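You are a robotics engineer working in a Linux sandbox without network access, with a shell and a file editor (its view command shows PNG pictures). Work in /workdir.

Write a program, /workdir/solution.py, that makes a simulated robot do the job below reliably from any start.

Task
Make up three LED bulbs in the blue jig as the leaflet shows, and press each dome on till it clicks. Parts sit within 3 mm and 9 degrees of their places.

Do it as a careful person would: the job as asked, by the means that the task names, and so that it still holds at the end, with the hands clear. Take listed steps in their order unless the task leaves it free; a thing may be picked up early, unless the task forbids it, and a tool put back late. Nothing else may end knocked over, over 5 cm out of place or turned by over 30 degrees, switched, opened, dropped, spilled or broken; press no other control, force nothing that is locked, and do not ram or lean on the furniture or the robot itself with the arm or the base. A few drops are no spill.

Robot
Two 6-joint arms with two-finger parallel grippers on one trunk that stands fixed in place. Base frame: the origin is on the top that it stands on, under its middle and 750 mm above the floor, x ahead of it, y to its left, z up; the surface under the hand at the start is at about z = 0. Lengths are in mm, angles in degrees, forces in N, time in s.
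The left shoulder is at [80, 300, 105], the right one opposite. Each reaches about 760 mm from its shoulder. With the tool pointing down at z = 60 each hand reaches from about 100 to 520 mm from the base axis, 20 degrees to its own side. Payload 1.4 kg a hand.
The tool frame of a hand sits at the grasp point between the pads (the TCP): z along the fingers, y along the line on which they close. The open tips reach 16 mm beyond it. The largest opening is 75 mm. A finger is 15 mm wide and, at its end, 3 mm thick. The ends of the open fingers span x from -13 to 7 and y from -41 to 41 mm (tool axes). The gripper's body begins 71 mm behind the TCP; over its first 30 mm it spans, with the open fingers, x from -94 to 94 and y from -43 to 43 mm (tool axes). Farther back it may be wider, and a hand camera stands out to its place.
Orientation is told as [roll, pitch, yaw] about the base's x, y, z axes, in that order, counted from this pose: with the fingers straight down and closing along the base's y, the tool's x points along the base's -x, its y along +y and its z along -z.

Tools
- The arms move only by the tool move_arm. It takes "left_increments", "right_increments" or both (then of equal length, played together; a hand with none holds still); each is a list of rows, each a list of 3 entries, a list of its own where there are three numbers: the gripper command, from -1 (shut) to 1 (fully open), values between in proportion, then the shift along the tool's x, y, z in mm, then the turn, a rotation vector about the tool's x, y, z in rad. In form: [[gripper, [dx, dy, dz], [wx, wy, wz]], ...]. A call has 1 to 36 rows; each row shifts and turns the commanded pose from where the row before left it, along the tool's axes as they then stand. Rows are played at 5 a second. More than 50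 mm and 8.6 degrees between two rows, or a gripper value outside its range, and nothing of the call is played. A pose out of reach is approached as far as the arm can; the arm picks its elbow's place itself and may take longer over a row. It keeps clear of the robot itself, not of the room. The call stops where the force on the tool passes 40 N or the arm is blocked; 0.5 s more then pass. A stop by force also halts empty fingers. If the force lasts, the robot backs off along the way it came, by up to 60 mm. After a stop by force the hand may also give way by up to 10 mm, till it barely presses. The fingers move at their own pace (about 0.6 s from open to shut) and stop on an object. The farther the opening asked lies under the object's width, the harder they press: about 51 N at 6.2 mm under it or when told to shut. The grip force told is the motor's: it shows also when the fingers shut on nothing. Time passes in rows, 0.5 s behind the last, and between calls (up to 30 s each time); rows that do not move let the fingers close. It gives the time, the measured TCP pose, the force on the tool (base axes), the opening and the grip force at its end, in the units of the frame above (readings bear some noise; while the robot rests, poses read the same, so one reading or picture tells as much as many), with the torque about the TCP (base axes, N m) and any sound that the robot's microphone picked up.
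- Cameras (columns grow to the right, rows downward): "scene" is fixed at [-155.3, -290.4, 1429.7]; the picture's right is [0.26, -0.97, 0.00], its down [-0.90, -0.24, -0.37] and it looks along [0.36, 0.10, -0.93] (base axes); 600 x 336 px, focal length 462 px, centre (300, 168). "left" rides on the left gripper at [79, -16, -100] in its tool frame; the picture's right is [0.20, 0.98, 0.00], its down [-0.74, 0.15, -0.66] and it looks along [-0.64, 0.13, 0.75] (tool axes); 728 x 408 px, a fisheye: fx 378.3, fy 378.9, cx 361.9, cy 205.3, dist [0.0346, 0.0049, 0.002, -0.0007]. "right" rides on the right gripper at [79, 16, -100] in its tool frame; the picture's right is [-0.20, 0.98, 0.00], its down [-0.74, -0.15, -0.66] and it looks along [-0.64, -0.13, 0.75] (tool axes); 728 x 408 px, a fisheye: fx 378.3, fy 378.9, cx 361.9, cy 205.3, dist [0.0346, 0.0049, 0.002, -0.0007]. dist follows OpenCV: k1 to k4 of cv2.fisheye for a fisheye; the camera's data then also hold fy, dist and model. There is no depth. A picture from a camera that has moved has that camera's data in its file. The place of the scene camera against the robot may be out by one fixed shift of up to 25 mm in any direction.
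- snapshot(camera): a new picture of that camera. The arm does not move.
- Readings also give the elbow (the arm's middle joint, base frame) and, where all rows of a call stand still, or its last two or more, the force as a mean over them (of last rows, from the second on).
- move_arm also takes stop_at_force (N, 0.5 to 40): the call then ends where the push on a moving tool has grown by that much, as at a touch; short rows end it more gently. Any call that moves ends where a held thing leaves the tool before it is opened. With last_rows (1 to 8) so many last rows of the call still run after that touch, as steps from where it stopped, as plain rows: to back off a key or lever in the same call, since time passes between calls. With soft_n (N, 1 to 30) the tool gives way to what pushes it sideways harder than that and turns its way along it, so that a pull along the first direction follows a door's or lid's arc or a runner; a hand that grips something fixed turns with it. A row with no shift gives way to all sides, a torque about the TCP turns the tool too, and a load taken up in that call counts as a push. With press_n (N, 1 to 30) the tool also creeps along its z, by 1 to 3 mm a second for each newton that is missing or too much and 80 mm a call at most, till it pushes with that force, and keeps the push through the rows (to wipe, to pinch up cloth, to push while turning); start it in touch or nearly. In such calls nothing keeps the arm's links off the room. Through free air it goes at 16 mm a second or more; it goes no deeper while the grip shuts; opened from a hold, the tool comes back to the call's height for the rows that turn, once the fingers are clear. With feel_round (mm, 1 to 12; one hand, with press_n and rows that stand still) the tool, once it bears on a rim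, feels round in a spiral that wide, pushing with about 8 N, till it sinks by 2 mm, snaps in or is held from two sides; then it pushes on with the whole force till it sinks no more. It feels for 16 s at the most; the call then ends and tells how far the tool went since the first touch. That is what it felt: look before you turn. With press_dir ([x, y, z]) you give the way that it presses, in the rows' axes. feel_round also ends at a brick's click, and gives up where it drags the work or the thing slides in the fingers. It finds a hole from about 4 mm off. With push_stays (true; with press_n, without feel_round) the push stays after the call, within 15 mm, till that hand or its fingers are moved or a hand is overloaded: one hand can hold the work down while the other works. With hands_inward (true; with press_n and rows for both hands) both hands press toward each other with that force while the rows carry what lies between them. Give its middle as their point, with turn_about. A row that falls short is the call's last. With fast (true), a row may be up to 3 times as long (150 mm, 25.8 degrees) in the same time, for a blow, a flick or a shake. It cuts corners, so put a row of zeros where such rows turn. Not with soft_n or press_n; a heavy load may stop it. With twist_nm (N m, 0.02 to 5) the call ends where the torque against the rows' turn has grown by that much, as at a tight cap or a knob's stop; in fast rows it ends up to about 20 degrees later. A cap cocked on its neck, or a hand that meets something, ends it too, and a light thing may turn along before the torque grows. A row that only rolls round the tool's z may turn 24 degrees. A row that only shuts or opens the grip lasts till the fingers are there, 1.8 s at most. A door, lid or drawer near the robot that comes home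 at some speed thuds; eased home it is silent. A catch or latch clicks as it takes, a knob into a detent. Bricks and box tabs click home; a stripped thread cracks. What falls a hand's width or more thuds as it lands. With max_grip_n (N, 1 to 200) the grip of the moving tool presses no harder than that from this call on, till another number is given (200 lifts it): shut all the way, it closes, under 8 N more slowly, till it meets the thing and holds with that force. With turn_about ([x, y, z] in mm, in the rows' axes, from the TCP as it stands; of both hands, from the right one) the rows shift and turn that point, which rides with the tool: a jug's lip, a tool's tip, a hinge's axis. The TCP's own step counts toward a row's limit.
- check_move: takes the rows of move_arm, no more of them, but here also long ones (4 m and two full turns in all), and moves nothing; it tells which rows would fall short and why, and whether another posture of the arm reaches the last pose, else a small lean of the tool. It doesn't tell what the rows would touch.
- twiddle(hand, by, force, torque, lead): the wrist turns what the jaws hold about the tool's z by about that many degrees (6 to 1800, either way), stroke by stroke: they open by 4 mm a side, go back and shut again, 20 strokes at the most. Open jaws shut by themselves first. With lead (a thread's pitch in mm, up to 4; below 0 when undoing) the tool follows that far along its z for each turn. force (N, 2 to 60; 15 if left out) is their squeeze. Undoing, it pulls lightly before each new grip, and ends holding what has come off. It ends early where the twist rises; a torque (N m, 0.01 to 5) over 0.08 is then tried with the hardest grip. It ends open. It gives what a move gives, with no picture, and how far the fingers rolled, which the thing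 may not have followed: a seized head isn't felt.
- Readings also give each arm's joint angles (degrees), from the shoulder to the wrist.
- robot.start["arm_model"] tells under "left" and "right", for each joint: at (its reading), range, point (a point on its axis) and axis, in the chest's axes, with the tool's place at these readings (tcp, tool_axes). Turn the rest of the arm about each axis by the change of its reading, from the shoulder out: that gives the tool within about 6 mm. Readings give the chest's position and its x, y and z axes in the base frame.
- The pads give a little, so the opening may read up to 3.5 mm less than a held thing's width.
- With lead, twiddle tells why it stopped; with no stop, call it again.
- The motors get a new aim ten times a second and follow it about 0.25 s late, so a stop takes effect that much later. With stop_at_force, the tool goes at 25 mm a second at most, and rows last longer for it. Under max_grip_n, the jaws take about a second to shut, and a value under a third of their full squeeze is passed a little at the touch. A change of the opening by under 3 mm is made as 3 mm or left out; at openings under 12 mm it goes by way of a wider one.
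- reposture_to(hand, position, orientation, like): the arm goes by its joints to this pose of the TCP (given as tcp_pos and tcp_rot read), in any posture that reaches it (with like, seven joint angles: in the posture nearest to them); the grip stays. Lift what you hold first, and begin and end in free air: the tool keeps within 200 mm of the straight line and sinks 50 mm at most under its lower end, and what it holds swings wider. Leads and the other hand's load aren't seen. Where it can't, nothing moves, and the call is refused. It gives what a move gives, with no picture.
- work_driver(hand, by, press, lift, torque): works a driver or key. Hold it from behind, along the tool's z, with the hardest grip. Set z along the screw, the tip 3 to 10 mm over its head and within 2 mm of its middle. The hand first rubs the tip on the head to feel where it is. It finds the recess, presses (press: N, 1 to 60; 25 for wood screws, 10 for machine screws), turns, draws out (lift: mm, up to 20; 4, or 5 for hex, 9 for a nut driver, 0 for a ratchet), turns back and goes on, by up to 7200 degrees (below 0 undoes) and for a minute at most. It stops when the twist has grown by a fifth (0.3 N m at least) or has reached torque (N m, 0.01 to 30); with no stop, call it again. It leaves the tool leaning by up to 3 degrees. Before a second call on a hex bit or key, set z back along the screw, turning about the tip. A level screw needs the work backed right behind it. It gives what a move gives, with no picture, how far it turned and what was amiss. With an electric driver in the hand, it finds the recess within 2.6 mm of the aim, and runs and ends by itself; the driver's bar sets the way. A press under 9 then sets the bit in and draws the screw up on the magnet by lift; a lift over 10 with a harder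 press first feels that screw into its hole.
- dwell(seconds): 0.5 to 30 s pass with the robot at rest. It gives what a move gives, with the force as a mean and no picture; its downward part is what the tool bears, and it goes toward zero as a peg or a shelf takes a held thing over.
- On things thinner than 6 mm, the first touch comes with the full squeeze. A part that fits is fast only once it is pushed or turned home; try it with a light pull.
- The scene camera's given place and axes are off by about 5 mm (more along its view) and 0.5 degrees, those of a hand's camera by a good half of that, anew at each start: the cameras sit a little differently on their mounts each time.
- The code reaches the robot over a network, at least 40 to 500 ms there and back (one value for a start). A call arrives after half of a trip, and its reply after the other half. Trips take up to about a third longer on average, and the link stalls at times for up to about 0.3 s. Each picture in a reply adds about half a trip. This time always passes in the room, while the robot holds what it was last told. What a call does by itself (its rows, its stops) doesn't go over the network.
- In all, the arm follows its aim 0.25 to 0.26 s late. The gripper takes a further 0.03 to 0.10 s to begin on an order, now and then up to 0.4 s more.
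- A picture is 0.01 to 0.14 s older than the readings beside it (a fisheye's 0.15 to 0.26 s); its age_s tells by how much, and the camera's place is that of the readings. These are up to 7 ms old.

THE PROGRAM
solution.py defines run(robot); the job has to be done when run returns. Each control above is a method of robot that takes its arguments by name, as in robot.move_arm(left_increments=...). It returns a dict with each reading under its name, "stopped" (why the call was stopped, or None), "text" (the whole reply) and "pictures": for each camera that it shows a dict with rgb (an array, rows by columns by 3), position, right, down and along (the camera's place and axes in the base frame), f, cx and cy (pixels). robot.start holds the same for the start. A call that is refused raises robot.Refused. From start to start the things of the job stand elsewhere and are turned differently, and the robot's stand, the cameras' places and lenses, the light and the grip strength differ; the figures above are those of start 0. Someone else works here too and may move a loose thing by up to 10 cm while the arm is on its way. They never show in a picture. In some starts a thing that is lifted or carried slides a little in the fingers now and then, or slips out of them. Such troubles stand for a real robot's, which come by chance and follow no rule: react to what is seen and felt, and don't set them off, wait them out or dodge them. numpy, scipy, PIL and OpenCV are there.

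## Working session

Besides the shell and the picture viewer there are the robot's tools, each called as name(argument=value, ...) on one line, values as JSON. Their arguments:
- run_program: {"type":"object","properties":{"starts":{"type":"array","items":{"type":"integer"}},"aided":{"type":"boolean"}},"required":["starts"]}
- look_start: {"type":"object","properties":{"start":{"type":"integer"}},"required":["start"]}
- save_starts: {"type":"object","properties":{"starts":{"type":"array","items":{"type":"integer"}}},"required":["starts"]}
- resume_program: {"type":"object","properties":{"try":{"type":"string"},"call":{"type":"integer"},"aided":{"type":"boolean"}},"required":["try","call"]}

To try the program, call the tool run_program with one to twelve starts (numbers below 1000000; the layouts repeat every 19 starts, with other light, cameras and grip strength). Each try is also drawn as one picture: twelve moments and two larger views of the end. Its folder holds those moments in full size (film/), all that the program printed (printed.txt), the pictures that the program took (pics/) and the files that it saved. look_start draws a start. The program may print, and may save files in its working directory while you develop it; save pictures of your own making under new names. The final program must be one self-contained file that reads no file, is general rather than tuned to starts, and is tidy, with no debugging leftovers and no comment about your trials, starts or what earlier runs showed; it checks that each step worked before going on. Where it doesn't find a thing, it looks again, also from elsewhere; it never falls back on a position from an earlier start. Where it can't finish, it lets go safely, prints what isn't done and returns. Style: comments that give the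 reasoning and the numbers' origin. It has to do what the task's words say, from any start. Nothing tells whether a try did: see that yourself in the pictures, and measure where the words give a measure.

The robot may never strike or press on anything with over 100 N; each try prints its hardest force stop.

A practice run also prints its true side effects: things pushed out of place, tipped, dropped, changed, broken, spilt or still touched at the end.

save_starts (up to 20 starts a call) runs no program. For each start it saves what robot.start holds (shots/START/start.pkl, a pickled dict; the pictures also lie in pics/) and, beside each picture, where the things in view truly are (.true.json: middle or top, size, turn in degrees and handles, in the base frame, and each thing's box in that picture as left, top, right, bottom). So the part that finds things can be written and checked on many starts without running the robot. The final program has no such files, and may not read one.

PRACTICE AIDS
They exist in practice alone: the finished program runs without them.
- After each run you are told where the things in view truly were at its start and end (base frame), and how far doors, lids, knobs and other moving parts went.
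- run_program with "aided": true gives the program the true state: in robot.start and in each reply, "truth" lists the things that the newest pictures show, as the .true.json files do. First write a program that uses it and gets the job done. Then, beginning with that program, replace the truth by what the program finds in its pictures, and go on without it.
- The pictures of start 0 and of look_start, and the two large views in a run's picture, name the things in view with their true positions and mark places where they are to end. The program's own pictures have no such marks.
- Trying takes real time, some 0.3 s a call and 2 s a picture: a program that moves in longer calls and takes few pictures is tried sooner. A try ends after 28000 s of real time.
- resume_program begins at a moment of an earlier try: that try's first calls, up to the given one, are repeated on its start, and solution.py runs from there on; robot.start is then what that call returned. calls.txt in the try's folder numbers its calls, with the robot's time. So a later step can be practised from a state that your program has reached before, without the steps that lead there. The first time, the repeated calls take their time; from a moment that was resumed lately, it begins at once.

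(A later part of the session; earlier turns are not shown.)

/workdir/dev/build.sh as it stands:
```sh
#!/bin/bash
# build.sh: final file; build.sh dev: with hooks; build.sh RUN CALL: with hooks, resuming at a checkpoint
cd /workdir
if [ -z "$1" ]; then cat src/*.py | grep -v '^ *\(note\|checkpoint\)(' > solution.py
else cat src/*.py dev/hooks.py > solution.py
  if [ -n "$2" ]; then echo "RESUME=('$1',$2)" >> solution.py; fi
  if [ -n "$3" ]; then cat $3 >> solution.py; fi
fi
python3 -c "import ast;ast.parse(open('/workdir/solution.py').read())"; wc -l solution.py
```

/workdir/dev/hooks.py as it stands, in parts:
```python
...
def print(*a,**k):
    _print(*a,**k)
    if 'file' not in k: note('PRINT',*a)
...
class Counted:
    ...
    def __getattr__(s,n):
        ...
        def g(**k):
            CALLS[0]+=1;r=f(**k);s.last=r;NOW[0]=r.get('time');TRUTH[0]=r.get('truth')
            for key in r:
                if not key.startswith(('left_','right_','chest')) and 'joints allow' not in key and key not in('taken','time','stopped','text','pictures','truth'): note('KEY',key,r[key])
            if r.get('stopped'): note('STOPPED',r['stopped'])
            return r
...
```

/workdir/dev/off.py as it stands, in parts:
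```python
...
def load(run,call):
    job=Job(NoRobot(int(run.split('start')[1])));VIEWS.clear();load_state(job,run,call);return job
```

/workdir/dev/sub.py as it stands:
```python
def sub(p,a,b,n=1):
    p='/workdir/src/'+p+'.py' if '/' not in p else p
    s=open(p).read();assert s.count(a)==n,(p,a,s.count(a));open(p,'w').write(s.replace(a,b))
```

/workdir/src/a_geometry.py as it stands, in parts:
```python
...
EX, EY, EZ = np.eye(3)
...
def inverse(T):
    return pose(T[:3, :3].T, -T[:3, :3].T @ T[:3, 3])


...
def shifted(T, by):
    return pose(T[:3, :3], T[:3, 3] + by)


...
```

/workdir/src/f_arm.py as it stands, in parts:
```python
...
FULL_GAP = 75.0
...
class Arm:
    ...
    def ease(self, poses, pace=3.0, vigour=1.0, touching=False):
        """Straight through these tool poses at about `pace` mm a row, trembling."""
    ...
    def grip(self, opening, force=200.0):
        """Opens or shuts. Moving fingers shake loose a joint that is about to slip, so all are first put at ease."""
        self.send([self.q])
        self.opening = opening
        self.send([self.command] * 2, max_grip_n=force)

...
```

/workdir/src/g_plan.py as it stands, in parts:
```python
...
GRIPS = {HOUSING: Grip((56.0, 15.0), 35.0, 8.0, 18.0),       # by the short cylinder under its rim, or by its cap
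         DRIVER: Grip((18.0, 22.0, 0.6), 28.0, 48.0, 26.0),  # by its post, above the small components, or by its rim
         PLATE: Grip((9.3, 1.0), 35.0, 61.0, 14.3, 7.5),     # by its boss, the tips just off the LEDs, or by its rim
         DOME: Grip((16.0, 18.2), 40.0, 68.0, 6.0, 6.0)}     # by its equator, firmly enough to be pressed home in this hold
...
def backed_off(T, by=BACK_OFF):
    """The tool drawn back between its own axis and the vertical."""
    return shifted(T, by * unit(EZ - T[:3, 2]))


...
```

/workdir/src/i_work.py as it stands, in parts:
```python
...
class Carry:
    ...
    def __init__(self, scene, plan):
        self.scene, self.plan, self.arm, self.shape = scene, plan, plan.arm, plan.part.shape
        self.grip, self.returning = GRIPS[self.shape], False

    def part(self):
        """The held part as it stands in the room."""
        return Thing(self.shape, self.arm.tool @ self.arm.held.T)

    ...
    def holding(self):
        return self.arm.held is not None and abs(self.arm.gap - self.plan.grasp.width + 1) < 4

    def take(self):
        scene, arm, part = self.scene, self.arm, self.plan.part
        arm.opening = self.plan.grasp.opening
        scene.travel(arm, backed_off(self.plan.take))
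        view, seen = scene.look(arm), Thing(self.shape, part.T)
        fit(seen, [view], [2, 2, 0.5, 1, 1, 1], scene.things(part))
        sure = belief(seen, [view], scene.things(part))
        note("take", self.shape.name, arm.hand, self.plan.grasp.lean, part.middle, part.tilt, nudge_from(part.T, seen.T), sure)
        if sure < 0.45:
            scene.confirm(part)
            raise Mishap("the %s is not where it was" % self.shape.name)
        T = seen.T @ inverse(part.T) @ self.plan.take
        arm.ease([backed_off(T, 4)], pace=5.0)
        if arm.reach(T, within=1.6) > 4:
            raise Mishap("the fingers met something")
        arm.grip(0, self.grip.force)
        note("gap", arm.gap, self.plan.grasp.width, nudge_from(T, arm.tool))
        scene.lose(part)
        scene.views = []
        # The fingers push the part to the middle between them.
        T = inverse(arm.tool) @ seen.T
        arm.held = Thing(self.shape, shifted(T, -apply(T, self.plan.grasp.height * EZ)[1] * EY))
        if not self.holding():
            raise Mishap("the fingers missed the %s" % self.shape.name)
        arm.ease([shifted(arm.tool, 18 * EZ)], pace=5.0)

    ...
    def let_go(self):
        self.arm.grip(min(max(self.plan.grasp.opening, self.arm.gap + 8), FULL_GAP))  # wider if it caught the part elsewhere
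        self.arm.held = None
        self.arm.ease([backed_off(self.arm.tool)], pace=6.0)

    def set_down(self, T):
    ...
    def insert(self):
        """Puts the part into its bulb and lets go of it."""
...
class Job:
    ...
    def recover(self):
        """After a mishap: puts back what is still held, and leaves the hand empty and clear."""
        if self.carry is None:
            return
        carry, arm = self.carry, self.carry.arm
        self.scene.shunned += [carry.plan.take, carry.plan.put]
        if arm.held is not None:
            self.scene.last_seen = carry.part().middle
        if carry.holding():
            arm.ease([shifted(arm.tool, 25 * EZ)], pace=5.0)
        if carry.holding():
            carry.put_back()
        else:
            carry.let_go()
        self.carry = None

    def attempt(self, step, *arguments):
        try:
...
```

View /workdir/runs/040_start70/film.png

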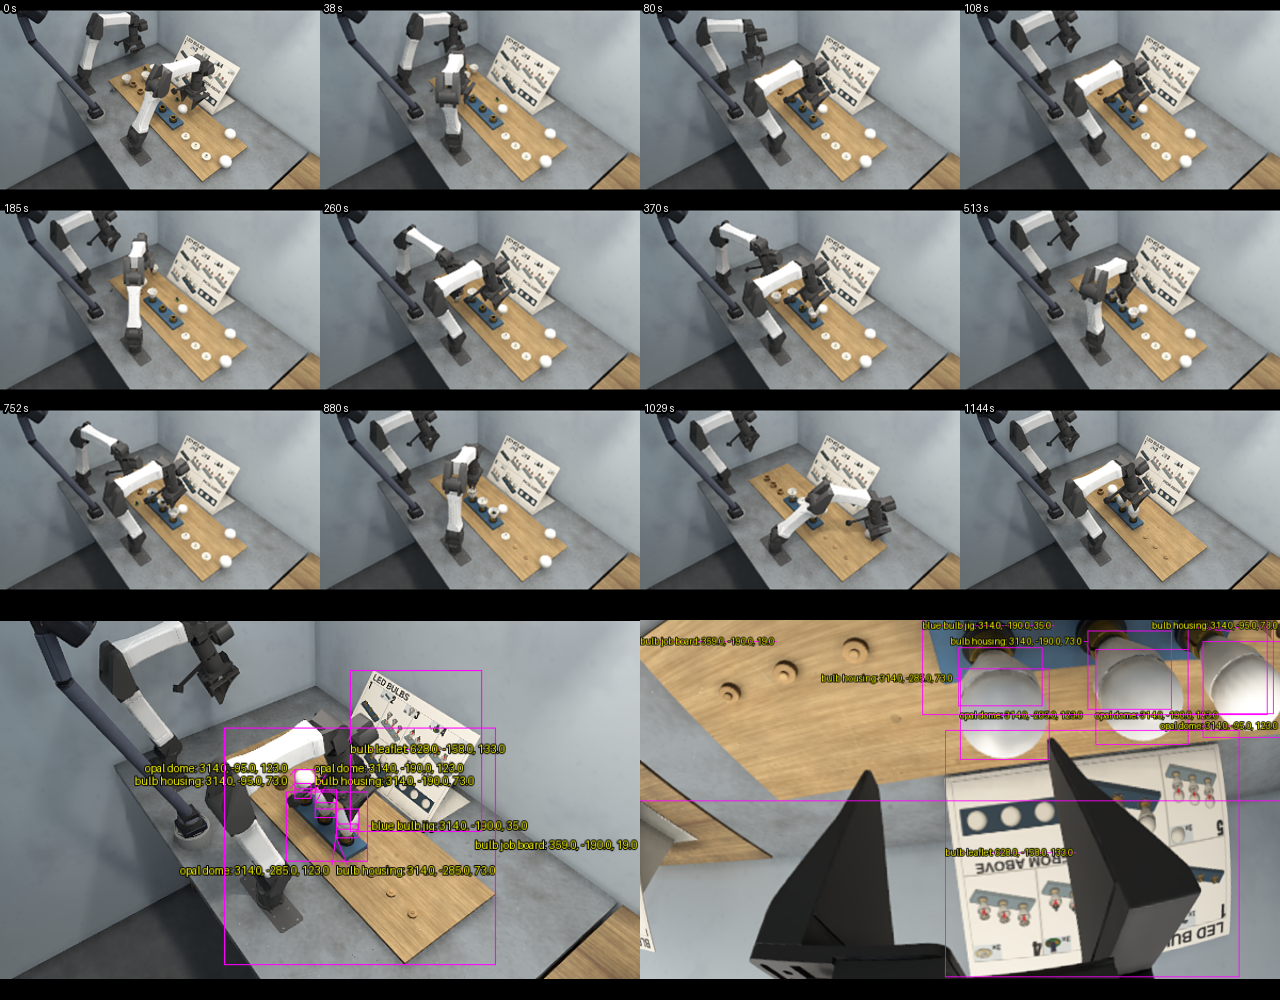

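```bash
cd /workdir; ls shots; python3 - <<'E'
import pickle,glob,numpy as np,cv2,os
for n in sorted(int(os.path.basename(p)) for p in glob.glob('shots/*') if os.path.basename(p).isdigit()):
    s=pickle.load(open('shots/%d/start.pkl'%n,'rb'))
    print(n,{k:np.round(v['position']).tolist() for k,v in s['pictures'].items() if k not in('left','right')},[k for k in s if 'head' in k])
runs=sorted(glob.glob('runs/040_*')+glob.glob('runs/037_*'))
ims=[]
for r in runs:
    im=cv2.imread(sorted(glob.glob(r+'/film/*.png'))[0]);im=cv2.resize(im,(320,180),interpolation=cv2.INTER_AREA)
    n=int(r.split('start')[1]);cv2.putText(im,'%d (%d)'%(n,n%19),(200,170),0,0.5,(0,255,255),1);ims.append(im)
cv2.imwrite('v/a.png',np.vstack([np.hstack(ims[k:k+4]) for k in range(0,16,4)]))
E
```

```text
0
1
10
11
12
13
14
15
16
17
18
2
3
4
5
6
7
8
9
0 {'scene': [-155.0, -290.0, 1430.0]} []
1 {'scene': [-73.0, -231.0, 1095.0]} []
2 {'scene': [-843.0, -2519.0, 704.0]} []
3 {'scene': [-613.0, -1619.0, 1499.0]} []
4 {'scene': [56.0, -114.0, 1134.0]} []
5 {'scene': [61.0, -339.0, 1098.0]} []
6 {'scene': [-736.0, -1650.0, 1514.0]} []
7 {'scene': [-259.0, -766.0, 1240.0]} []
8 {'scene': [-562.0, -1359.0, 1115.0]} []
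9 {'scene': [-14.0, 427.0, 933.0]} []
10 {'scene': [-261.0, 400.0, 815.0]} []
11 {'scene': [-245.0, -922.0, 395.0]} []
12 {'scene': [-114.0, -1340.0, 553.0]} []
13 {'scene': [-835.0, -1389.0, 537.0]} []
14 {'scene': [-329.0, -981.0, 1534.0]} []
15 {'scene': [-75.0, -4.0, 608.0]} ['head pan, tilt']
16 {'scene': [-78.0, -455.0, 1368.0]} []
17 {'scene': [-452.0, -669.0, 1065.0]} []
18 {'scene': [-241.0, 350.0, 835.0]} []
```

View /workdir/v/a.png

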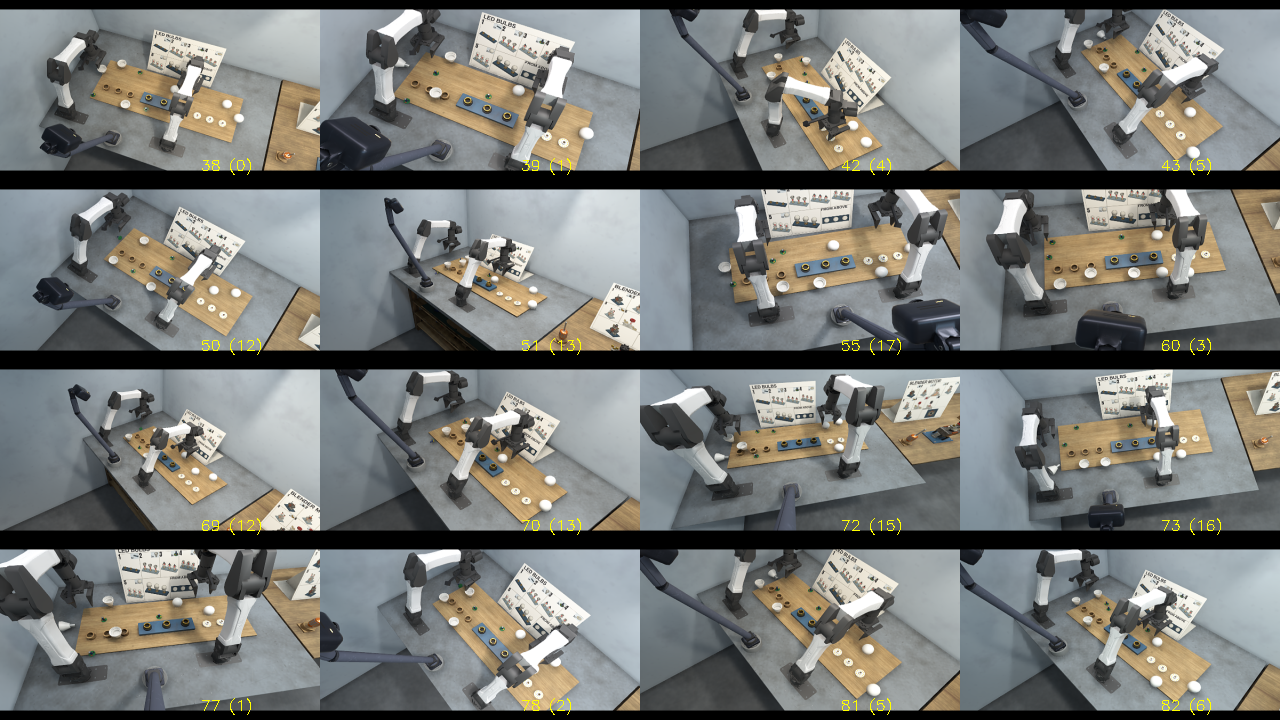

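```bash
cd /workdir; cat > solution.py <<'E'
def run(robot):
    print(robot.start["text"])
    print(robot.snapshot(camera="scene")["text"])
    print(robot.dwell(seconds=1)["text"])
E
```

```text
(no output)
```

resume_program(try="040_start70", call=229, aided=true)

```text
start 70: the program ran to its end; ended at 609 s after 2 calls; force stops 0; side effects: none; picture: runs/041_start70/film.png
truly, at the start (base frame, mm): bulb housing middle [392.0, 87.0, 45.0], turned 99.0 degrees; green driver board middle [444.0, -162.0, 26.0], turned -61.0 degrees; yellow-dotted lamp plate middle [304.0, -400.0, 26.0], turned -90.0 degrees; bulb housing middle [478.0, 119.0, 45.0], turned 169.0 degrees; green driver board middle [177.0, 152.0, 9.0], turned 122.0 degrees; yellow-dotted lamp plate middle [304.0, -475.0, 26.0], turned -90.0 degrees; bulb housing middle [278.0, 133.0, 45.0], turned 75.0 degrees; green driver board middle [461.0, 203.0, 26.0], turned -145.0 degrees; yellow-dotted lamp plate middle [304.0, -550.0, 26.0], turned -90.0 degrees; opal dome middle [409.0, -251.0, 35.0], turned -52.0 degrees; opal dome middle [350.0, -627.0, 35.0], turned 175.0 degrees; opal dome middle [489.0, -531.0, 35.0], turned 111.0 degrees; bulb job board middle [359.0, -190.0, 19.0], turned -90.0 degrees; blue bulb jig middle [314.0, -190.0, 35.0], turned -90.0 degrees; bulb leaflet middle [628.0, -158.0, 133.0], turned -90.0 degrees
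truly, at the end (base frame, mm): bulb housing middle [314.0, -190.0, 73.0], turned -89.0 degrees; green driver board middle [314.0, -190.0, 94.0], turned -105.0 degrees; yellow-dotted lamp plate middle [304.0, -400.0, 26.0], turned -90.0 degrees; bulb housing middle [314.0, -285.0, 73.0], turned 90.0 degrees; yellow-dotted lamp plate middle [304.0, -475.0, 26.0], turned -90.0 degrees; bulb housing middle [314.0, -95.0, 73.0], turned 92.0 degrees; green driver board middle [313.0, -95.0, 94.0], turned 169.0 degrees; yellow-dotted lamp plate middle [304.0, -550.0, 26.0], turned -90.0 degrees; opal dome middle [409.0, -251.0, 35.0], turned -52.0 degrees; opal dome middle [350.0, -627.0, 35.0], turned 175.0 degrees; opal dome middle [489.0, -531.0, 35.0], turned 111.0 degrees; blue bulb jig middle [314.0, -190.0, 35.0], turned -90.0 degrees; bulb job board middle [359.0, -190.0, 19.0], turned -90.0 degrees; bulb leaflet middle [628.0, -158.0, 133.0], turned -90.0 degrees
time: 606.7
left_tcp_pos: [105.5, 151.4, 175.3]
left_tcp_rot: [19.0, 22.8, -166.8]
left_contact_force: [-6.4, -6.2, 1.1]
left_torque: [-0.01, -0.01, 0.02]
left_finger_gap: 56.9
left_finger_force: 0.0
left_joint angles: [119.0, -30.1, 0.0, 123.9, 86.5, 119.4, -51.7]
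left_elbow: [114.0, 398.1, 333.1]
right_tcp_pos: [269.4, -308.3, 203.5]
right_tcp_rot: [1.6, -19.6, -0.3]
right_contact_force: [0.1, 0.1, 0.6]
right_torque: [0.02, -0.03, -0.01]
right_finger_gap: 27.7
right_finger_force: 0.2
right_joint angles: [-3.7, -18.8, 0.0, 101.7, 77.6, 87.3, -3.3]
right_elbow: [-4.9, -296.0, 355.0]
left joints allow a turn about the tool's z of: [10.0, -210.0]
the left forearm leant on something, up to 21 N
chest position: [0.1, 0.1, 105.1]
chest axes: [[1.0, 0.0, 0.0001], [0.0, 1.0, 0.0002], [-0.0001, -0.0002, 1.0]]
taken
time: 609.0
left_tcp_pos: [105.5, 151.4, 175.3]
left_tcp_rot: [19.1, 22.8, -166.8]
left_contact_force: [-5.7, -7.6, 0.1]
left_mean force: [-6.11, -6.84, 0.55]
left_torque: [-0.02, -0.01, 0.02]
left_finger_gap: 56.9
left_finger_force: 0.0
left_joint angles: [119.0, -30.1, 0.0, 123.9, 86.5, 119.4, -51.7]
left_elbow: [114.0, 398.1, 333.1]
right_tcp_pos: [269.4, -308.3, 203.5]
right_tcp_rot: [1.6, -19.6, -0.3]
right_contact_force: [0.9, -0.1, 0.4]
right_mean force: [0.62, 0.41, 0.39]
right_torque: [0.0, -0.06, -0.06]
right_finger_gap: 27.7
right_finger_force: 0.1
right_joint angles: [-3.7, -18.8, 0.0, 101.7, 77.6, 87.3, -3.3]
right_elbow: [-4.9, -296.0, 355.0]
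the left forearm leant on something, up to 19 N
chest position: [0.1, 0.1, 105.1]
chest axes: [[1.0, 0.0, 0.0001], [0.0, 1.0, 0.0002], [-0.0001, -0.0002, 1.0]]
```

```bash
cd /workdir; python3 - <<'E'
import sys; sys.path.insert(0,'dev')
from sub import sub
sub('i_work','''        self.grip, self.returning = GRIPS[self.shape], False
''','''        self.grip, self.returning = GRIPS[self.shape], False
        self.engaged = False  # from going down to the part till letting go of it
''')
sub('i_work','''        T = seen.T @ inverse(part.T) @ self.plan.take
        arm.ease''','''        T, self.engaged = seen.T @ inverse(part.T) @ self.plan.take, True
        arm.ease''')
sub('i_work','''        self.arm.grip(min(max(self.plan.grasp.opening, self.arm.gap + 8), FULL_GAP))  # wider if it caught the part elsewhere
        self.arm.held = None
        self.arm.ease([backed_off(self.arm.tool)], pace=6.0)
''','''        """Opens the fingers and draws them clear; a hand that never got hold of the part goes back the way it came."""
        arm = self.arm
        arm.grip(min(max(self.plan.grasp.opening, arm.gap + 8), FULL_GAP))  # wider if it caught the part elsewhere
        clear = backed_off(self.plan.take if arm.held is None else arm.tool)
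        arm.held, self.engaged = None, False
        arm.ease([clear], pace=6.0)
''')
sub('i_work','''        else:
            carry.let_go()
        self.carry = None
''','''        elif carry.engaged:
            carry.let_go()
        self.carry = None
''')
E
dev/build.sh; cat dev/e40.py
```

```text
1820 solution.py

# ---- experiment: let one part of each kind fall in mid-swing
import random
DROP={};ARMED=[None];COUNT={}
_swing=Arm.swing
def swing(self,*a,**k):
    if self.held is not None:
        n=self.held.shape.name
        if not DROP:
            r=random.Random(int(abs(self.q[0])*1000))
            for s in PARTS: DROP[s.name]=(r.randrange(3),r.uniform(.1,.9))
        COUNT[n]=COUNT.get(n,-1)+1
        if COUNT[n]==DROP[n][0] and n in KINDS: ARMED[0]=(DROP[n][1],self)
    _swing(self,*a,**k)
Arm.swing=swing
KINDS=[s.name for s in PARTS]
def move_arm(s,**k):
    g=Counted.__getattr__(s,'move_arm')
    if not ARMED[0]: return g(**k)
    f,arm=ARMED[0];ARMED[0]=None;key=arm.hand+'_increments';rows=k[key];n=max(int(f*len(rows))-1,0)
    rows=[list(r) for r in rows[:n+3]]
    for r in rows[n:]: r[0]=min(1,2*(arm.gap+14)/75-1)
    g(**{key:rows});r=g(**{key:[[-1,[0,0,0],[0,0,0]]]*2});r['stopped']='the held thing left the tool (test)'
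    note('DROPPED',arm.held.shape.name,f,r[arm.hand+'_tcp_pos'])
    return r
Counted.move_arm=move_arm
```

```bash
cd /workdir; python3 - <<'E'
import sys; sys.path.insert(0,'dev')
from sub import sub
sub('i_work','''        if carry.holding():
            arm.ease([shifted(arm.tool, 25 * EZ)], pace=5.0)
''','''        if carry.holding() and not carry.returning:
            arm.ease([shifted(arm.tool, 25 * EZ)], pace=5.0)
''')
E
sed -i "s/'pictures','truth'): note/'pictures','truth','head pan, tilt'): note/" dev/hooks.py; mkdir -p old/v042; cp src/*.py old/v042/; cat src/*.py dev/hooks.py dev/e40.py > solution.py
```

```text
(no output)
```

run_program(starts=[74,75,76,79,80,83,84,85], aided=true)

```text
start 74: the program ran to its end; ended at 1106 s after 398 calls; force stops 0; side effects: none; picture: runs/042_start74/film.png
truly, at the start (base frame, mm): bulb housing middle [164.0, 63.0, 45.0], turned -64.0 degrees; green driver board middle [389.0, 191.0, 26.0], turned -45.0 degrees; yellow-dotted lamp plate middle [254.0, -200.0, 26.0], turned -90.0 degrees; bulb housing middle [177.0, 224.0, 45.0], turned 178.0 degrees; green driver board middle [346.0, 248.0, 26.0], turned -29.0 degrees; yellow-dotted lamp plate middle [254.0, -275.0, 26.0], turned -90.0 degrees; bulb housing middle [333.0, 465.0, 33.0], turned 167.0 degrees; green driver board middle [252.0, 448.0, 26.0], turned 16.0 degrees; yellow-dotted lamp plate middle [254.0, -350.0, 26.0], turned -90.0 degrees; opal dome middle [371.0, -57.0, 35.0], turned -172.0 degrees; opal dome middle [282.0, -423.0, 35.0], turned -102.0 degrees; bulb job board middle [309.0, 10.0, 19.0], turned -90.0 degrees; bulb leaflet middle [582.0, 22.0, 133.0], turned -91.0 degrees; blue bulb jig middle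 [264.0, 10.0, 35.0], turned -90.0 degrees
truly, at the end (base frame, mm): bulb housing middle [264.0, -85.0, 73.0], turned -87.0 degrees; green driver board middle [264.0, -85.0, 94.0], turned -71.0 degrees; yellow-dotted lamp plate middle [264.0, 105.0, 99.0], turned -30.0 degrees; bulb housing middle [264.0, 10.0, 73.0], turned 93.0 degrees; green driver board middle [264.0, 10.0, 94.0], turned -42.0 degrees; yellow-dotted lamp plate middle [264.0, -85.0, 99.0], turned 8.0 degrees; bulb housing middle [264.0, 105.0, 73.0], turned 94.0 degrees; green driver board middle [264.0, 105.0, 94.0], turned -46.0 degrees; yellow-dotted lamp plate middle [264.0, 10.0, 99.0], turned 32.0 degrees; opal dome middle [264.0, -85.0, 123.0], turned -158.0 degrees; opal dome middle [264.0, 10.0, 123.0], turned -13.0 degrees; opal dome middle [334.0, -112.0, 35.0], turned -110.0 degrees; blue bulb jig middle [264.0, 10.0, 35.0], turned -90.0 degrees; bulb job board middle [309.0, 10.0, 19.0], turned -90.0 degrees; new armature middle [169.0, -710.0, 78.0], turned -90.0 degrees; bulb leaflet middle [582.0, 22.0, 133.0], turned -91.0 degrees
Setback: the held thing left the tool (test)
Setback: the held thing left the tool (test)
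Setback: the held thing left the tool (test)
Setback: the held thing left the tool (test)
Setback: no dome within reach
Setback: no dome within reach
Setback: no dome within reach
Setback: no dome within reach
Setback: no dome within reach
Setback: no dome within reach
Setback: no dome within reach
Setback: no dome within reach
Setback: no dome within reach
Setback: no dome within reach
Setback: no dome within reach
Setback: no dome within reach
Not done: the left bulb lacks its dome.

start 75: the program ran to its end; ended at 2004 s after 734 calls; force stops 0; side effects: none; picture: runs/042_start75/film.png
truly, at the start (base frame, mm): bulb housing middle [454.0, 147.0, 45.0], turned 149.0 degrees; green driver board middle [392.0, -153.0, 26.0], turned -180.0 degrees; yellow-dotted lamp plate middle [304.0, -350.0, 26.0], turned -90.0 degrees; bulb housing middle [229.0, -113.0, 45.0], turned -83.0 degrees; green driver board middle [231.0, -45.0, 26.0], turned 109.0 degrees; yellow-dotted lamp plate middle [304.0, -425.0, 26.0], turned -90.0 degrees; bulb housing middle [241.0, 214.0, 45.0], turned 170.0 degrees; green driver board middle [303.0, 314.0, 19.0], turned 12.0 degrees; yellow-dotted lamp plate middle [304.0, -500.0, 26.0], turned -90.0 degrees; opal dome middle [469.0, -208.0, 35.0], turned 43.0 degrees; opal dome middle [369.0, -599.0, 29.0], turned -159.0 degrees; opal dome middle [465.0, -516.0, 35.0], turned 136.0 degrees; blue bulb jig middle [314.0, -140.0, 35.0], turned -90.0 degrees; bulb job board middle [359.0, -140.0, 19.0], turned -90.0 degrees; new armature middle [219.0, -860.0, 78.0], turned -90.0 degrees; wooden armature block middle [219.0, -860.0, 12.0], turned -90.0 degrees
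truly, at the end (base frame, mm): bulb housing middle [314.0, -235.0, 73.0], turned -86.0 degrees; green driver board middle [314.0, -235.0, 94.0], turned -106.0 degrees; yellow-dotted lamp plate middle [314.0, -234.0, 99.0], turned -40.0 degrees; bulb housing middle [314.0, -140.0, 73.0], turned -89.0 degrees; bulb housing middle [314.0, -45.0, 73.0], turned 87.0 degrees; opal dome middle [314.0, -45.0, 123.0], turned 26.0 degrees; opal dome middle [440.0, -74.0, 35.0], turned -47.0 degrees; opal dome middle [314.0, -140.0, 123.0], turned -163.0 degrees; blue bulb jig middle [314.0, -140.0, 35.0], turned -90.0 degrees; bulb job board middle [359.0, -140.0, 19.0], turned -90.0 degrees; bulb leaflet middle [630.0, -133.0, 133.0], turned -91.0 degrees
Setback: the pins did not find the slots
Setback: the held thing left the tool (test)
Setback: the held thing left the tool (test)
Setback: the held thing left the tool (test)
Setback: the dome is not where it was
Setback: the held thing left the tool (test)
Setback: no dome within reach
Setback: no dome within reach
Setback: no dome within reach
Setback: no dome within reach
Setback: no dome within reach
Setback: no dome within reach
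Not done: the right bulb lacks its dome.

start 76: the program ran to its end; ended at 1263 s after 540 calls; force stops 0; side effects: none; picture: runs/042_start76/film.png
truly, at the start (base frame, mm): bulb housing middle [219.0, 10.0, 45.0], turned -36.0 degrees; green driver board middle [485.0, 31.0, 26.0], turned -47.0 degrees; yellow-dotted lamp plate middle [304.0, -400.0, 26.0], turned -90.0 degrees; bulb housing middle [484.0, 147.0, 45.0], turned 123.0 degrees; green driver board middle [244.0, -104.0, 26.0], turned -107.0 degrees; yellow-dotted lamp plate middle [304.0, -475.0, 26.0], turned -90.0 degrees; bulb housing middle [405.0, 246.0, 45.0], turned 159.0 degrees; green driver board middle [229.0, 237.0, 26.0], turned 66.0 degrees; yellow-dotted lamp plate middle [304.0, -550.0, 26.0], turned -90.0 degrees; opal dome middle [430.0, -220.0, 35.0], turned -148.0 degrees; opal dome middle [436.0, -542.0, 35.0], turned 166.0 degrees; opal dome middle [366.0, -629.0, 35.0], turned 64.0 degrees; bulb job board middle [359.0, -190.0, 19.0], turned -90.0 degrees; blue bulb jig middle [314.0, -190.0, 35.0], turned -90.0 degrees; bulb leaflet middle [626.0, -209.0, 133.0], turned -90.0 degrees
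truly, at the end (base frame, mm): bulb housing middle [314.0, -285.0, 73.0], turned -89.0 degrees; green driver board middle [314.0, -285.0, 94.0], turned -76.0 degrees; yellow-dotted lamp plate middle [314.0, -95.0, 99.0], turned -6.0 degrees; bulb housing middle [314.0, -95.0, 73.0], turned 90.0 degrees; green driver board middle [514.0, -145.0, 17.0], turned 118.0 degrees; yellow-dotted lamp plate middle [389.0, -389.0, 18.0], turned -72.0 degrees; bulb housing middle [314.0, -190.0, 73.0], turned -92.0 degrees; green driver board middle [314.0, -95.0, 94.0], turned 93.0 degrees; yellow-dotted lamp plate middle [314.0, -285.0, 99.0], turned -46.0 degrees; opal dome middle [314.0, -285.0, 123.0], turned -61.0 degrees; opal dome middle [314.0, -95.0, 123.0], turned -91.0 degrees; opal dome middle [369.0, -347.0, 36.0], turned -48.0 degrees; blue bulb jig middle [314.0, -190.0, 35.0], turned -90.0 degrees; bulb job board middle [359.0, -190.0, 19.0], turned -90.0 degrees; bulb leaflet middle [626.0, -209.0, 133.0], turned -90.0 degrees
Setback: the held thing left the tool (test)
Setback: the held thing left the tool (test)
Setback: no driver board within reach
Setback: no driver board within reach
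Setback: no driver board within reach
Setback: no driver board within reach
Setback: no driver board within reach
Setback: no driver board within reach
Setback: no driver board within reach
Setback: no driver board within reach
Setback: no driver board within reach
Setback: no driver board within reach
Setback: no driver board within reach
Setback: no driver board within reach
Setback: the held thing left the tool (test)
Setback: the held thing left the tool (test)
Not done: the middle bulb lacks its driver board, lamp plate, dome.

start 79: the program ran to its end; ended at 1257 s after 517 calls; force stops 0; side effects: none; picture: runs/042_start79/film.png
truly, at the start (base frame, mm): bulb housing middle [158.0, 211.0, 45.0], turned -121.0 degrees; green driver board middle [419.0, -99.0, 26.0], turned 95.0 degrees; yellow-dotted lamp plate middle [254.0, -350.0, 26.0], turned -90.0 degrees; bulb housing middle [174.0, -125.0, 45.0], turned -150.0 degrees; green driver board middle [337.0, 275.0, 26.0], turned -155.0 degrees; yellow-dotted lamp plate middle [254.0, -425.0, 26.0], turned -90.0 degrees; bulb housing middle [198.0, 71.0, 45.0], turned 26.0 degrees; green driver board middle [430.0, 257.0, 26.0], turned -61.0 degrees; yellow-dotted lamp plate middle [254.0, -500.0, 26.0], turned -90.0 degrees; opal dome middle [399.0, -280.0, 35.0], turned 132.0 degrees; opal dome middle [159.0, -385.0, 35.0], turned 65.0 degrees; opal dome middle [175.0, -262.0, 35.0], turned -10.0 degrees; bulb job board middle [309.0, -140.0, 19.0], turned -90.0 degrees; blue bulb jig middle [264.0, -140.0, 35.0], turned -90.0 degrees; bulb leaflet middle [577.0, -145.0, 133.0], turned -91.0 degrees
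truly, at the end (base frame, mm): bulb housing middle [264.0, -140.0, 73.0], turned 90.0 degrees; green driver board middle [264.0, -235.0, 94.0], turned 88.0 degrees; bulb housing middle [264.0, -45.0, 73.0], turned -87.0 degrees; green driver board middle [265.0, -45.0, 94.0], turned 161.0 degrees; bulb housing middle [264.0, -235.0, 73.0], turned -87.0 degrees; green driver board middle [263.0, -141.0, 94.0], turned -157.0 degrees; yellow-dotted lamp plate middle [263.0, -140.0, 99.0], turned -15.0 degrees; opal dome middle [264.0, -140.0, 123.0], turned 148.0 degrees; opal dome middle [264.0, -45.0, 123.0], turned -54.0 degrees; opal dome middle [264.0, -235.0, 123.0], turned -69.0 degrees; blue bulb jig middle [264.0, -140.0, 35.0], turned -90.0 degrees; bulb job board middle [309.0, -140.0, 19.0], turned -90.0 degrees; bulb leaflet middle [577.0, -145.0, 133.0], turned -91.0 degrees
Setback: the housing did not go in
Setback: the held thing left the tool (test)
Setback: the held thing left the tool (test)
Setback: the driver board is not where it was
Setback: the held thing left the tool (test)
Setback: the held thing left the tool (test)

start 80: the program ran to its end; ended at 1269 s after 475 calls; force stops 0; side effects: none; picture: runs/042_start80/film.png
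truly, at the start (base frame, mm): bulb housing middle [211.0, 81.0, 45.0], turned 84.0 degrees; green driver board middle [401.0, -36.0, 26.0], turned 97.0 degrees; yellow-dotted lamp plate middle [304.0, -400.0, 26.0], turned -90.0 degrees; bulb housing middle [478.0, 124.0, 45.0], turned -172.0 degrees; green driver board middle [429.0, 51.0, 26.0], turned 167.0 degrees; yellow-dotted lamp plate middle [304.0, -475.0, 26.0], turned -90.0 degrees; bulb housing middle [330.0, 246.0, 45.0], turned 91.0 degrees; green driver board middle [481.0, 194.0, 26.0], turned 175.0 degrees; yellow-dotted lamp plate middle [304.0, -550.0, 26.0], turned -90.0 degrees; opal dome middle [425.0, -330.0, 35.0], turned 152.0 degrees; opal dome middle [447.0, -463.0, 35.0], turned 104.0 degrees; opal dome middle [444.0, -582.0, 35.0], turned -72.0 degrees; blue bulb jig middle [314.0, -190.0, 35.0], turned -90.0 degrees; bulb job board middle [359.0, -190.0, 19.0], turned -90.0 degrees; new armature middle [219.0, -910.0, 78.0], turned -90.0 degrees; wooden armature block middle [219.0, -910.0, 12.0], turned -90.0 degrees
truly, at the end (base frame, mm): bulb housing middle [314.0, -190.0, 73.0], turned -90.0 degrees; green driver board middle [314.0, -189.0, 94.0], turned 128.0 degrees; bulb housing middle [314.0, -285.0, 73.0], turned 92.0 degrees; green driver board middle [314.0, -286.0, 94.0], turned 137.0 degrees; yellow-dotted lamp plate middle [394.0, -64.0, 18.0], turned 130.0 degrees; bulb housing middle [314.0, -95.0, 73.0], turned 87.0 degrees; green driver board middle [315.0, -95.0, 94.0], turned 133.0 degrees; yellow-dotted lamp plate middle [314.0, -285.0, 99.0], turned -45.0 degrees; opal dome middle [425.0, -330.0, 35.0], turned 152.0 degrees; opal dome middle [314.0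, -95.0, 123.0], turned 164.0 degrees; opal dome middle [314.0, -285.0, 123.0], turned -5.0 degrees; blue bulb jig middle [314.0, -190.0, 35.0], turned -90.0 degrees; bulb job board middle [359.0, -190.0, 19.0], turned -90.0 degrees; bulb leaflet middle [629.0, -186.0, 133.0], turned -91.0 degrees
Setback: the held thing left the tool (test)
Setback: the held thing left the tool (test)
Setback: the held thing left the tool (test)
Setback: no lamp plate within reach
Setback: no lamp plate within reach
Setback: no lamp plate within reach
Setback: no lamp plate within reach
Setback: no lamp plate within reach
Setback: no lamp plate within reach
Setback: no lamp plate within reach
Setback: no lamp plate within reach
Setback: no lamp plate within reach
Setback: no lamp plate within reach
Setback: no lamp plate within reach
Setback: no lamp plate within reach
Setback: the held thing left the tool (test)
Not done: the middle bulb lacks its lamp plate, dome.

start 83: the program ran to its end; ended at 1110 s after 432 calls; force stops 0; side effects: none; picture: runs/042_start83/film.png
truly, at the start (base frame, mm): bulb housing middle [220.0, -47.0, 45.0], turned -158.0 degrees; green driver board middle [458.0, -21.0, 26.0], turned -16.0 degrees; yellow-dotted lamp plate middle [304.0, -400.0, 26.0], turned -90.0 degrees; bulb housing middle [216.0, 38.0, 45.0], turned 100.0 degrees; green driver board middle [440.0, 230.0, 26.0], turned 119.0 degrees; yellow-dotted lamp plate middle [304.0, -475.0, 26.0], turned -90.0 degrees; bulb housing middle [221.0, 183.0, 45.0], turned 55.0 degrees; green driver board middle [378.0, 170.0, 26.0], turned -99.0 degrees; yellow-dotted lamp plate middle [304.0, -550.0, 26.0], turned -90.0 degrees; opal dome middle [444.0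, -276.0, 35.0], turned -133.0 degrees; opal dome middle [503.0, -545.0, 35.0], turned 113.0 degrees; opal dome middle [211.0, -531.0, 35.0], turned -29.0 degrees; blue bulb jig middle [314.0, -190.0, 35.0], turned -90.0 degrees; bulb job board middle [359.0, -190.0, 19.0], turned -90.0 degrees; new armature middle [219.0, -910.0, 78.0], turned -90.0 degrees; wooden armature block middle [219.0, -910.0, 12.0], turned -90.0 degrees
truly, at the end (base frame, mm): bulb housing middle [314.0, -285.0, 73.0], turned 93.0 degrees; bulb housing middle [314.0, -190.0, 73.0], turned 88.0 degrees; bulb housing middle [314.0, -95.0, 73.0], turned 87.0 degrees; opal dome middle [314.0, -285.0, 123.0], turned -147.0 degrees; opal dome middle [314.0, -95.0, 123.0], turned 176.0 degrees; opal dome middle [314.0, -190.0, 123.0], turned 59.0 degrees; blue bulb jig middle [314.0, -190.0, 35.0], turned -90.0 degrees; bulb job board middle [359.0, -190.0, 19.0], turned -90.0 degrees; bulb leaflet middle [626.0, -142.0, 133.0], turned -89.0 degrees
Setback: the held thing left the tool (test)
Setback: the held thing left the tool (test)
Setback: the held thing left the tool (test)
Setback: the held thing left the tool (test)

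start 84: the program ran to its end; ended at 1590 s after 632 calls; force stops 0; side effects: none; picture: runs/042_start84/film.png
truly, at the start (base frame, mm): bulb housing middle [388.0, 155.0, 45.0], turned -169.0 degrees; green driver board middle [415.0, -19.0, 26.0], turned 165.0 degrees; yellow-dotted lamp plate middle [304.0, -400.0, 26.0], turned -90.0 degrees; bulb housing middle [474.0, 119.0, 45.0], turned -157.0 degrees; green driver board middle [423.0, 46.0, 26.0], turned -82.0 degrees; yellow-dotted lamp plate middle [304.0, -475.0, 26.0], turned -90.0 degrees; bulb housing middle [268.0, 77.0, 45.0], turned 132.0 degrees; green driver board middle [316.0, 264.0, 19.0], turned 138.0 degrees; yellow-dotted lamp plate middle [304.0, -550.0, 26.0], turned -90.0 degrees; opal dome middle [417.0, -202.0, 35.0], turned 1.0 degrees; opal dome middle [366.0, -650.0, 29.0], turned -95.0 degrees; opal dome middle [487.0, -602.0, 35.0], turned 57.0 degrees; blue bulb jig middle [314.0, -190.0, 35.0], turned -90.0 degrees; bulb job board middle [359.0, -190.0, 19.0], turned -90.0 degrees; new armature middle [219.0, -910.0, 78.0], turned -90.0 degrees; wooden armature block middle [219.0, -910.0, 12.0], turned -90.0 degrees
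truly, at the end (base frame, mm): bulb housing middle [314.0, -95.0, 73.0], turned 92.0 degrees; green driver board middle [314.0, -190.0, 94.0], turned -148.0 degrees; yellow-dotted lamp plate middle [314.0, -190.0, 99.0], turned -19.0 degrees; bulb housing middle [314.0, -285.0, 73.0], turned 93.0 degrees; green driver board middle [315.0, -285.0, 94.0], turned -110.0 degrees; yellow-dotted lamp plate middle [314.0, -94.0, 99.0], turned -91.0 degrees; bulb housing middle [314.0, -190.0, 73.0], turned 92.0 degrees; green driver board middle [314.0, -94.0, 94.0], turned -127.0 degrees; yellow-dotted lamp plate middle [315.0, -285.0, 99.0], turned -47.0 degrees; opal dome middle [314.0, -190.0, 123.0], turned -39.0 degrees; opal dome middle [395.0, -717.0, 23.0], turned 57.0 degrees; opal dome middle [314.0, -285.0, 123.0], turned 86.0 degrees; blue bulb jig middle [314.0, -190.0, 35.0], turned -90.0 degrees; bulb job board middle [359.0, -190.0, 19.0], turned -90.0 degrees; bulb leaflet middle [630.0, -205.0, 133.0], turned -89.0 degrees
Setback: the held thing left the tool (test)
Setback: the held thing left the tool (test)
Setback: the held thing left the tool (test)
Setback: the dome is not where it was
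Setback: the held thing left the tool (test)
Setback: no dome within reach
Setback: no dome within reach
Setback: no dome within reach
Setback: no dome within reach
Setback: no dome within reach
Setback: no dome within reach
Setback: no dome within reach
Setback: no dome within reach
Setback: no dome within reach
Setback: no dome within reach
Setback: no dome within reach
Not done: the left bulb lacks its dome.

start 85: the program ran to its end; ended at 1279 s after 513 calls; force stops 0; side effects: none; picture: runs/042_start85/film.png
truly, at the start (base frame, mm): bulb housing middle [345.0, 369.0, 45.0], turned 104.0 degrees; green driver board middle [423.0, 105.0, 26.0], turned -110.0 degrees; yellow-dotted lamp plate middle [304.0, -250.0, 26.0], turned -90.0 degrees; bulb housing middle [234.0, 139.0, 45.0], turned 0.0 degrees; green driver board middle [238.0, -36.0, 26.0], turned 163.0 degrees; yellow-dotted lamp plate middle [304.0, -325.0, 26.0], turned -90.0 degrees; bulb housing middle [466.0, 337.0, 45.0], turned 89.0 degrees; green driver board middle [505.0, 204.0, 26.0], turned -96.0 degrees; yellow-dotted lamp plate middle [304.0, -400.0, 26.0], turned -90.0 degrees; opal dome middle [433.0, -171.0, 35.0], turned 33.0 degrees; opal dome middle [341.0, -493.0, 31.0], turned 50.0 degrees; opal dome middle [506.0, -326.0, 35.0], turned 81.0 degrees; bulb job board middle [359.0, -40.0, 19.0], turned -90.0 degrees; blue bulb jig middle [314.0, -40.0, 35.0], turned -90.0 degrees; bulb leaflet middle [621.0, -40.0, 133.0], turned -90.0 degrees
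truly, at the end (base frame, mm): bulb housing middle [314.0, 55.0, 73.0], turned 93.0 degrees; bulb housing middle [314.0, -135.0, 73.0], turned -93.0 degrees; yellow-dotted lamp plate middle [313.0, -135.0, 99.0], turned -81.0 degrees; bulb housing middle [314.0, -40.0, 73.0], turned 91.0 degrees; green driver board middle [313.0, -135.0, 94.0], turned -103.0 degrees; opal dome middle [314.0, -40.0, 123.0], turned 19.0 degrees; opal dome middle [314.0, 55.0, 123.0], turned -159.0 degrees; opal dome middle [436.0, -15.0, 35.0], turned -27.0 degrees; blue bulb jig middle [314.0, -40.0, 35.0], turned -90.0 degrees; bulb job board middle [359.0, -40.0, 19.0], turned -90.0 degrees
Setback: the held thing left the tool (test)
Setback: the pins did not find the slots
Setback: the held thing left the tool (test)
Setback: the held thing left the tool (test)
Setback: the held thing left the tool (test)
Setback: no dome within reach
Setback: the dome is not where it was
Setback: the dome is not where it was
Setback: no dome within reach
Setback: no dome within reach
Setback: no dome within reach
Setback: no dome within reach
Setback: no dome within reach
Not done: the right bulb lacks its dome.
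```

```bash
cd /workdir; dev/build.sh >/dev/null
for r in 75 79 85; do n=$(grep -m1 "pins did not\|did not go in" runs/042_start$r/log.txt | sed 's/\[\([0-9]*\).*/\1/'); echo == $r $n; python3 dev/brief.py 042_start$r $((n-(r==79?95:40))) $((n+50)) | cut -c1-900; done
```

```text
== 75 95
    gap53.8 v26 h(-0.7,-0.5,0.3,-0°|0.90,0.90) n[-0.1 0.19] [0.84] 0(-0.3,-0.3,13.8) 0(-0.7,-0.6,5.5) 0(0.3,-0.4,-0.2) v27 insp 0.87 0.93 0.21
[70 v27] pins -30.02 1.63 
[70 v27] PLAN housing left 4.86 lean 30 h 56.0 [444.2 154.43 45.06] 1.07 -> [310.49 -136.55 40.] 0.0 
    v28 take[-0.82 0.15 -0.1 0.12 1.04 0.] 0.78 gap54.1 v29 h(-0.8,1.5,-0.4,0°|0.83,0.84) n[-0.22 0.18] [] 0(-0.3,1.0,18.2) 0(0.3,0.0,11.5) 0(0.3,0.1,5.9) 0(0.1,-0.8,4.4) 1(-0.6,-0.4,11.3) 1t(0.1,-0.3,8.9) 1t(1.2,-1.0,8.9) 1t(2.5,-1.9,10.5) 1t(2.7,-1.7,8.8) 1t(2.0,-2.5,7.7) 1t(0.2,-0.7,8.2) 1t(0.5,1.0,8.0)
[95 v29] PRINT Setback: the pins did not find the slots 
[98 v29] DROPPED housing 0.22 [355.5, -91.1, 191.4] 
[98 v29] PRINT Setback: the held thing left the tool (test) 
[104 v30] spot housing [356.23 -80.99 22.] [268. -86. 50.] t78 0.58 
[109 v32] confirm housing 0.37 [275.14 -90.92 45.71] 69.69 
[111 v33] spot housing [431.23 -80.99 22.] [455. -165. 32.] t83 0.59 
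[116 v35] confirm housing 0.0 [453.2 -163.7 32.12] 85.8 
[118 v36] spot housing [318.73 -16.04 22.] 
[120 v37] spot housing [318.73 -145.94 22.] 
[122 v38] spot housing [318.76 -66.35 22.] 
[125 v39] spot housing [458.72 -62.95 22.] 
[128 v40] spot housing [322.17 -206.31 22.] 
[131 v41] spot housing [315.36 73.6 22.] 
[134 v42] spot housing [462.13 -202.91 22.] 
[136 v43] spot housing [178.8 -69.76 22.] 
[139 v44] spot housing [455.32 77.01 22.] 
[141 v45] spot housing [182.21 -209.72 22.] 
[143 v46] spot housing [175.4 70.2 22.] 
== 79 102
[52 v24] found ho [173. -123. 45.] t1 0.81 ho [195. 74. 45.] t0 0.79 ho [154. 214. 46.] t0 0.76 dr [333. 280. 26.] t1 0.86 dr [418. -94. 26.] t1 0.85 dr [426. 263. 26.] t0 0.81 la [256. -422. 26.] t0 0.87 la [256. -497. 26.] t0 0.86 la [255. -347. 26.] t0 0.85 do [160. -383. 35.] t1 0.83 do [175. -260. 36.] t1 0.78 do [399. -276
[52 v24] pins 45.09 0.04 
[55 v25] pins 45.09 0.05 
[57 v26] pins 57.09 0.21 
[57 v26] PLAN housing right 10.24 lean 30 h 56.0 [153.98 214.36 45.57] 0.24 -> [264.03 -231.7 40.] 0.0 
    v27 take[-0.05 -0.83 -0.03 -0.38 -0.22 0.] 0.77 gap54.2 v28 h(-1.7,-0.2,1.2,-1°|0.78,0.80) n[-0.02 0.48] [] 0(-0.4,1.4,16.5) 0(1.7,0.1,15.9) 1(-0.9,-0.1,16.1) 2(-0.1,1.8,15.9) v29 h(3.0,-0.3,-1.5,3°|0.85,0.87) n[-0.14 0.3] [] 0(-1.5,0.5,18.2) 0(0.3,-0.9,16.0) 1(-0.5,-1.1,16.0) 2(-0.2,1.4,16.0) v30 h(1.9,-0.1,-1.6,2°|0.87,0.87) n[-0.3 0.2] [] 0(-1.5,0.4,18.3) 0(3.2,-1.4,15.9) 1(-1.2,-1.3,16.2) 2(1.5,1.0,15.9) v31 h(3.2,-0.2,-2.4,4°|0.78,0.81) n[-0.12 0.37] [] 0(-0.8,0.1,17.3) 0(3.2,-2.9,14.1) 1(2.4,-1.5,15.7) 2(0.0,1.7,16.1) 2(2.9,-0.6,15.6)
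[102 v31] PRINT Setback: the housing did not go in 
[104 v31] KEY heard thud 
[105 v31] DROPPED housing 0.62 [240.7, 34.3, 213.2] 
[105 v31] PRINT Setback: the held thing left the tool (test) 
[110 v32] spot housing [236.93 42.27 22.] 
[113 v33] spot housing [311.93 42.27 22.] [184. -12. 31.] t74 0.65 
[118 v35] confirm housing 0.91 [182.86 -24.6 31.29] 73.76 
[118 v35] PLAN housing right 6.61 lean -90 h 56.0 [182.86 -24.6 31.29] 73.76 -> [364.5 -213.27 23.19] 74.0 
    v36 take[0.07 -0.11 0.1 0.06 0.32 0.13] 0.82 gap52.8 v37 h(0.4,0.0,0.8,0°|0.85,0.86)
[133 v38] spot housing [349.89 -184.76 31.62] [350. -184. 31.] t73 0.80 
[137 v40] confirm housing 0.95 [350.22 -183.73 31.34] 73.44 
[137 v40] PLAN housing right 9.74 lean -60 h 56.0 [350.22 -183.73 31.34] 73.44 -> [346.41 64.19 12.] 0.0 
    v41 take[-0.04 -0.43 -0.55 0.3 0.18 -0.05] 0.79 gap53.5 v42 h(-1.0,-0.7,0.1,-0°|0.37,0.37)
== 85 134
    gap54.1
[98 v31] DROPPED housing 0.27 [265.8, 70.3, 202.8] 
[98 v31] PRINT Setback: the held thing left the tool (test) 
[103 v32] spot housing [270.42 79.71 22.] [241. 142. 45.] t0 0.74 
[108 v34] confirm housing 0.75 [240.74 141.62 45.15] 0.78 
[108 v34] pins -3.06 0.6 
[108 v34] PLAN housing left 7.08 lean 30 h 56.0 [240.74 141.62 45.15] 0.78 -> [317.6 -136.54 40.] 0.0 
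    v35 take[0.54 0.1 -0.58 -0.28 0.03 -0.] 0.73 gap54.1 v36 h(0.3,0.2,0.1,1°|0.87,0.88) n[-0.05 0.61] [] 0(-0.9,0.6,17.9) 1(-1.7,1.8,21.7) 1(-1.5,-0.1,16.6) 1(-0.1,-0.9,12.9) 1t(-0.4,-1.0,10.2) 1t(2.0,-1.4,10.9) 1t(0.7,-2.4,11.1) 1t(1.8,-2.3,9.5) 1t(1.4,-2.1,6.6) 2t(1.5,-1.1,10.8) 2t(1.6,-1.1,8.0) 2t(-0.7,-1.7,8.1) 2t(-0.5,-0.5,9.6)
[134 v36] PRINT Setback: the pins did not find the slots 
    v37 h(-1.5,-0.4,0.1,-2°|0.87,0.88)
[143 v38] spot housing [240.75 141.55 44.34] [241. 141. 44.] t0 0.74 
[148 v40] confirm housing 0.76 [240.36 140.12 45.05] 0.84 
[148 v40] pins 5.91 0.33 
[148 v40] PLAN housing right 5.64 lean 30 h 56.0 [240.36 140.12 45.05] 0.84 -> [317.6 -136.54 40.] 0.0 
    v41 take[-0.43 -0.72 -0.23 -0.56 0.41 0.] 0.73 gap54.3 v42 h(-0.7,0.7,0.1,0°|0.77,0.78) n[-0.5 -0.1] [] 0(-0.5,0.8,15.2) 0(0.5,-0.2,6.9) 0(0.4,-0.3,0.4) v43 insp 0.75 1.04 0.27
[166 v43] PLAN driver board left 4.6 lean 30 h 18.0 [511.19 201.74 25.7] 1.57 -> [318.18 -41.52 80.] 0.0 
    v44 take[0.54 -0.23 -0.3 -1.61 -0.93 -0.05] 0.7 gap9.0
[175 v44] KEY heard thud 
[176 v44] DROPPED driver board 0.62 [353.2, -3.0, 169.1] 
[176 v44] PRINT Setback: the held thing left the tool (test) 
    v45 insp 0.13 0.88 2.05 v46 insp 0.18 0.22 2.35
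```

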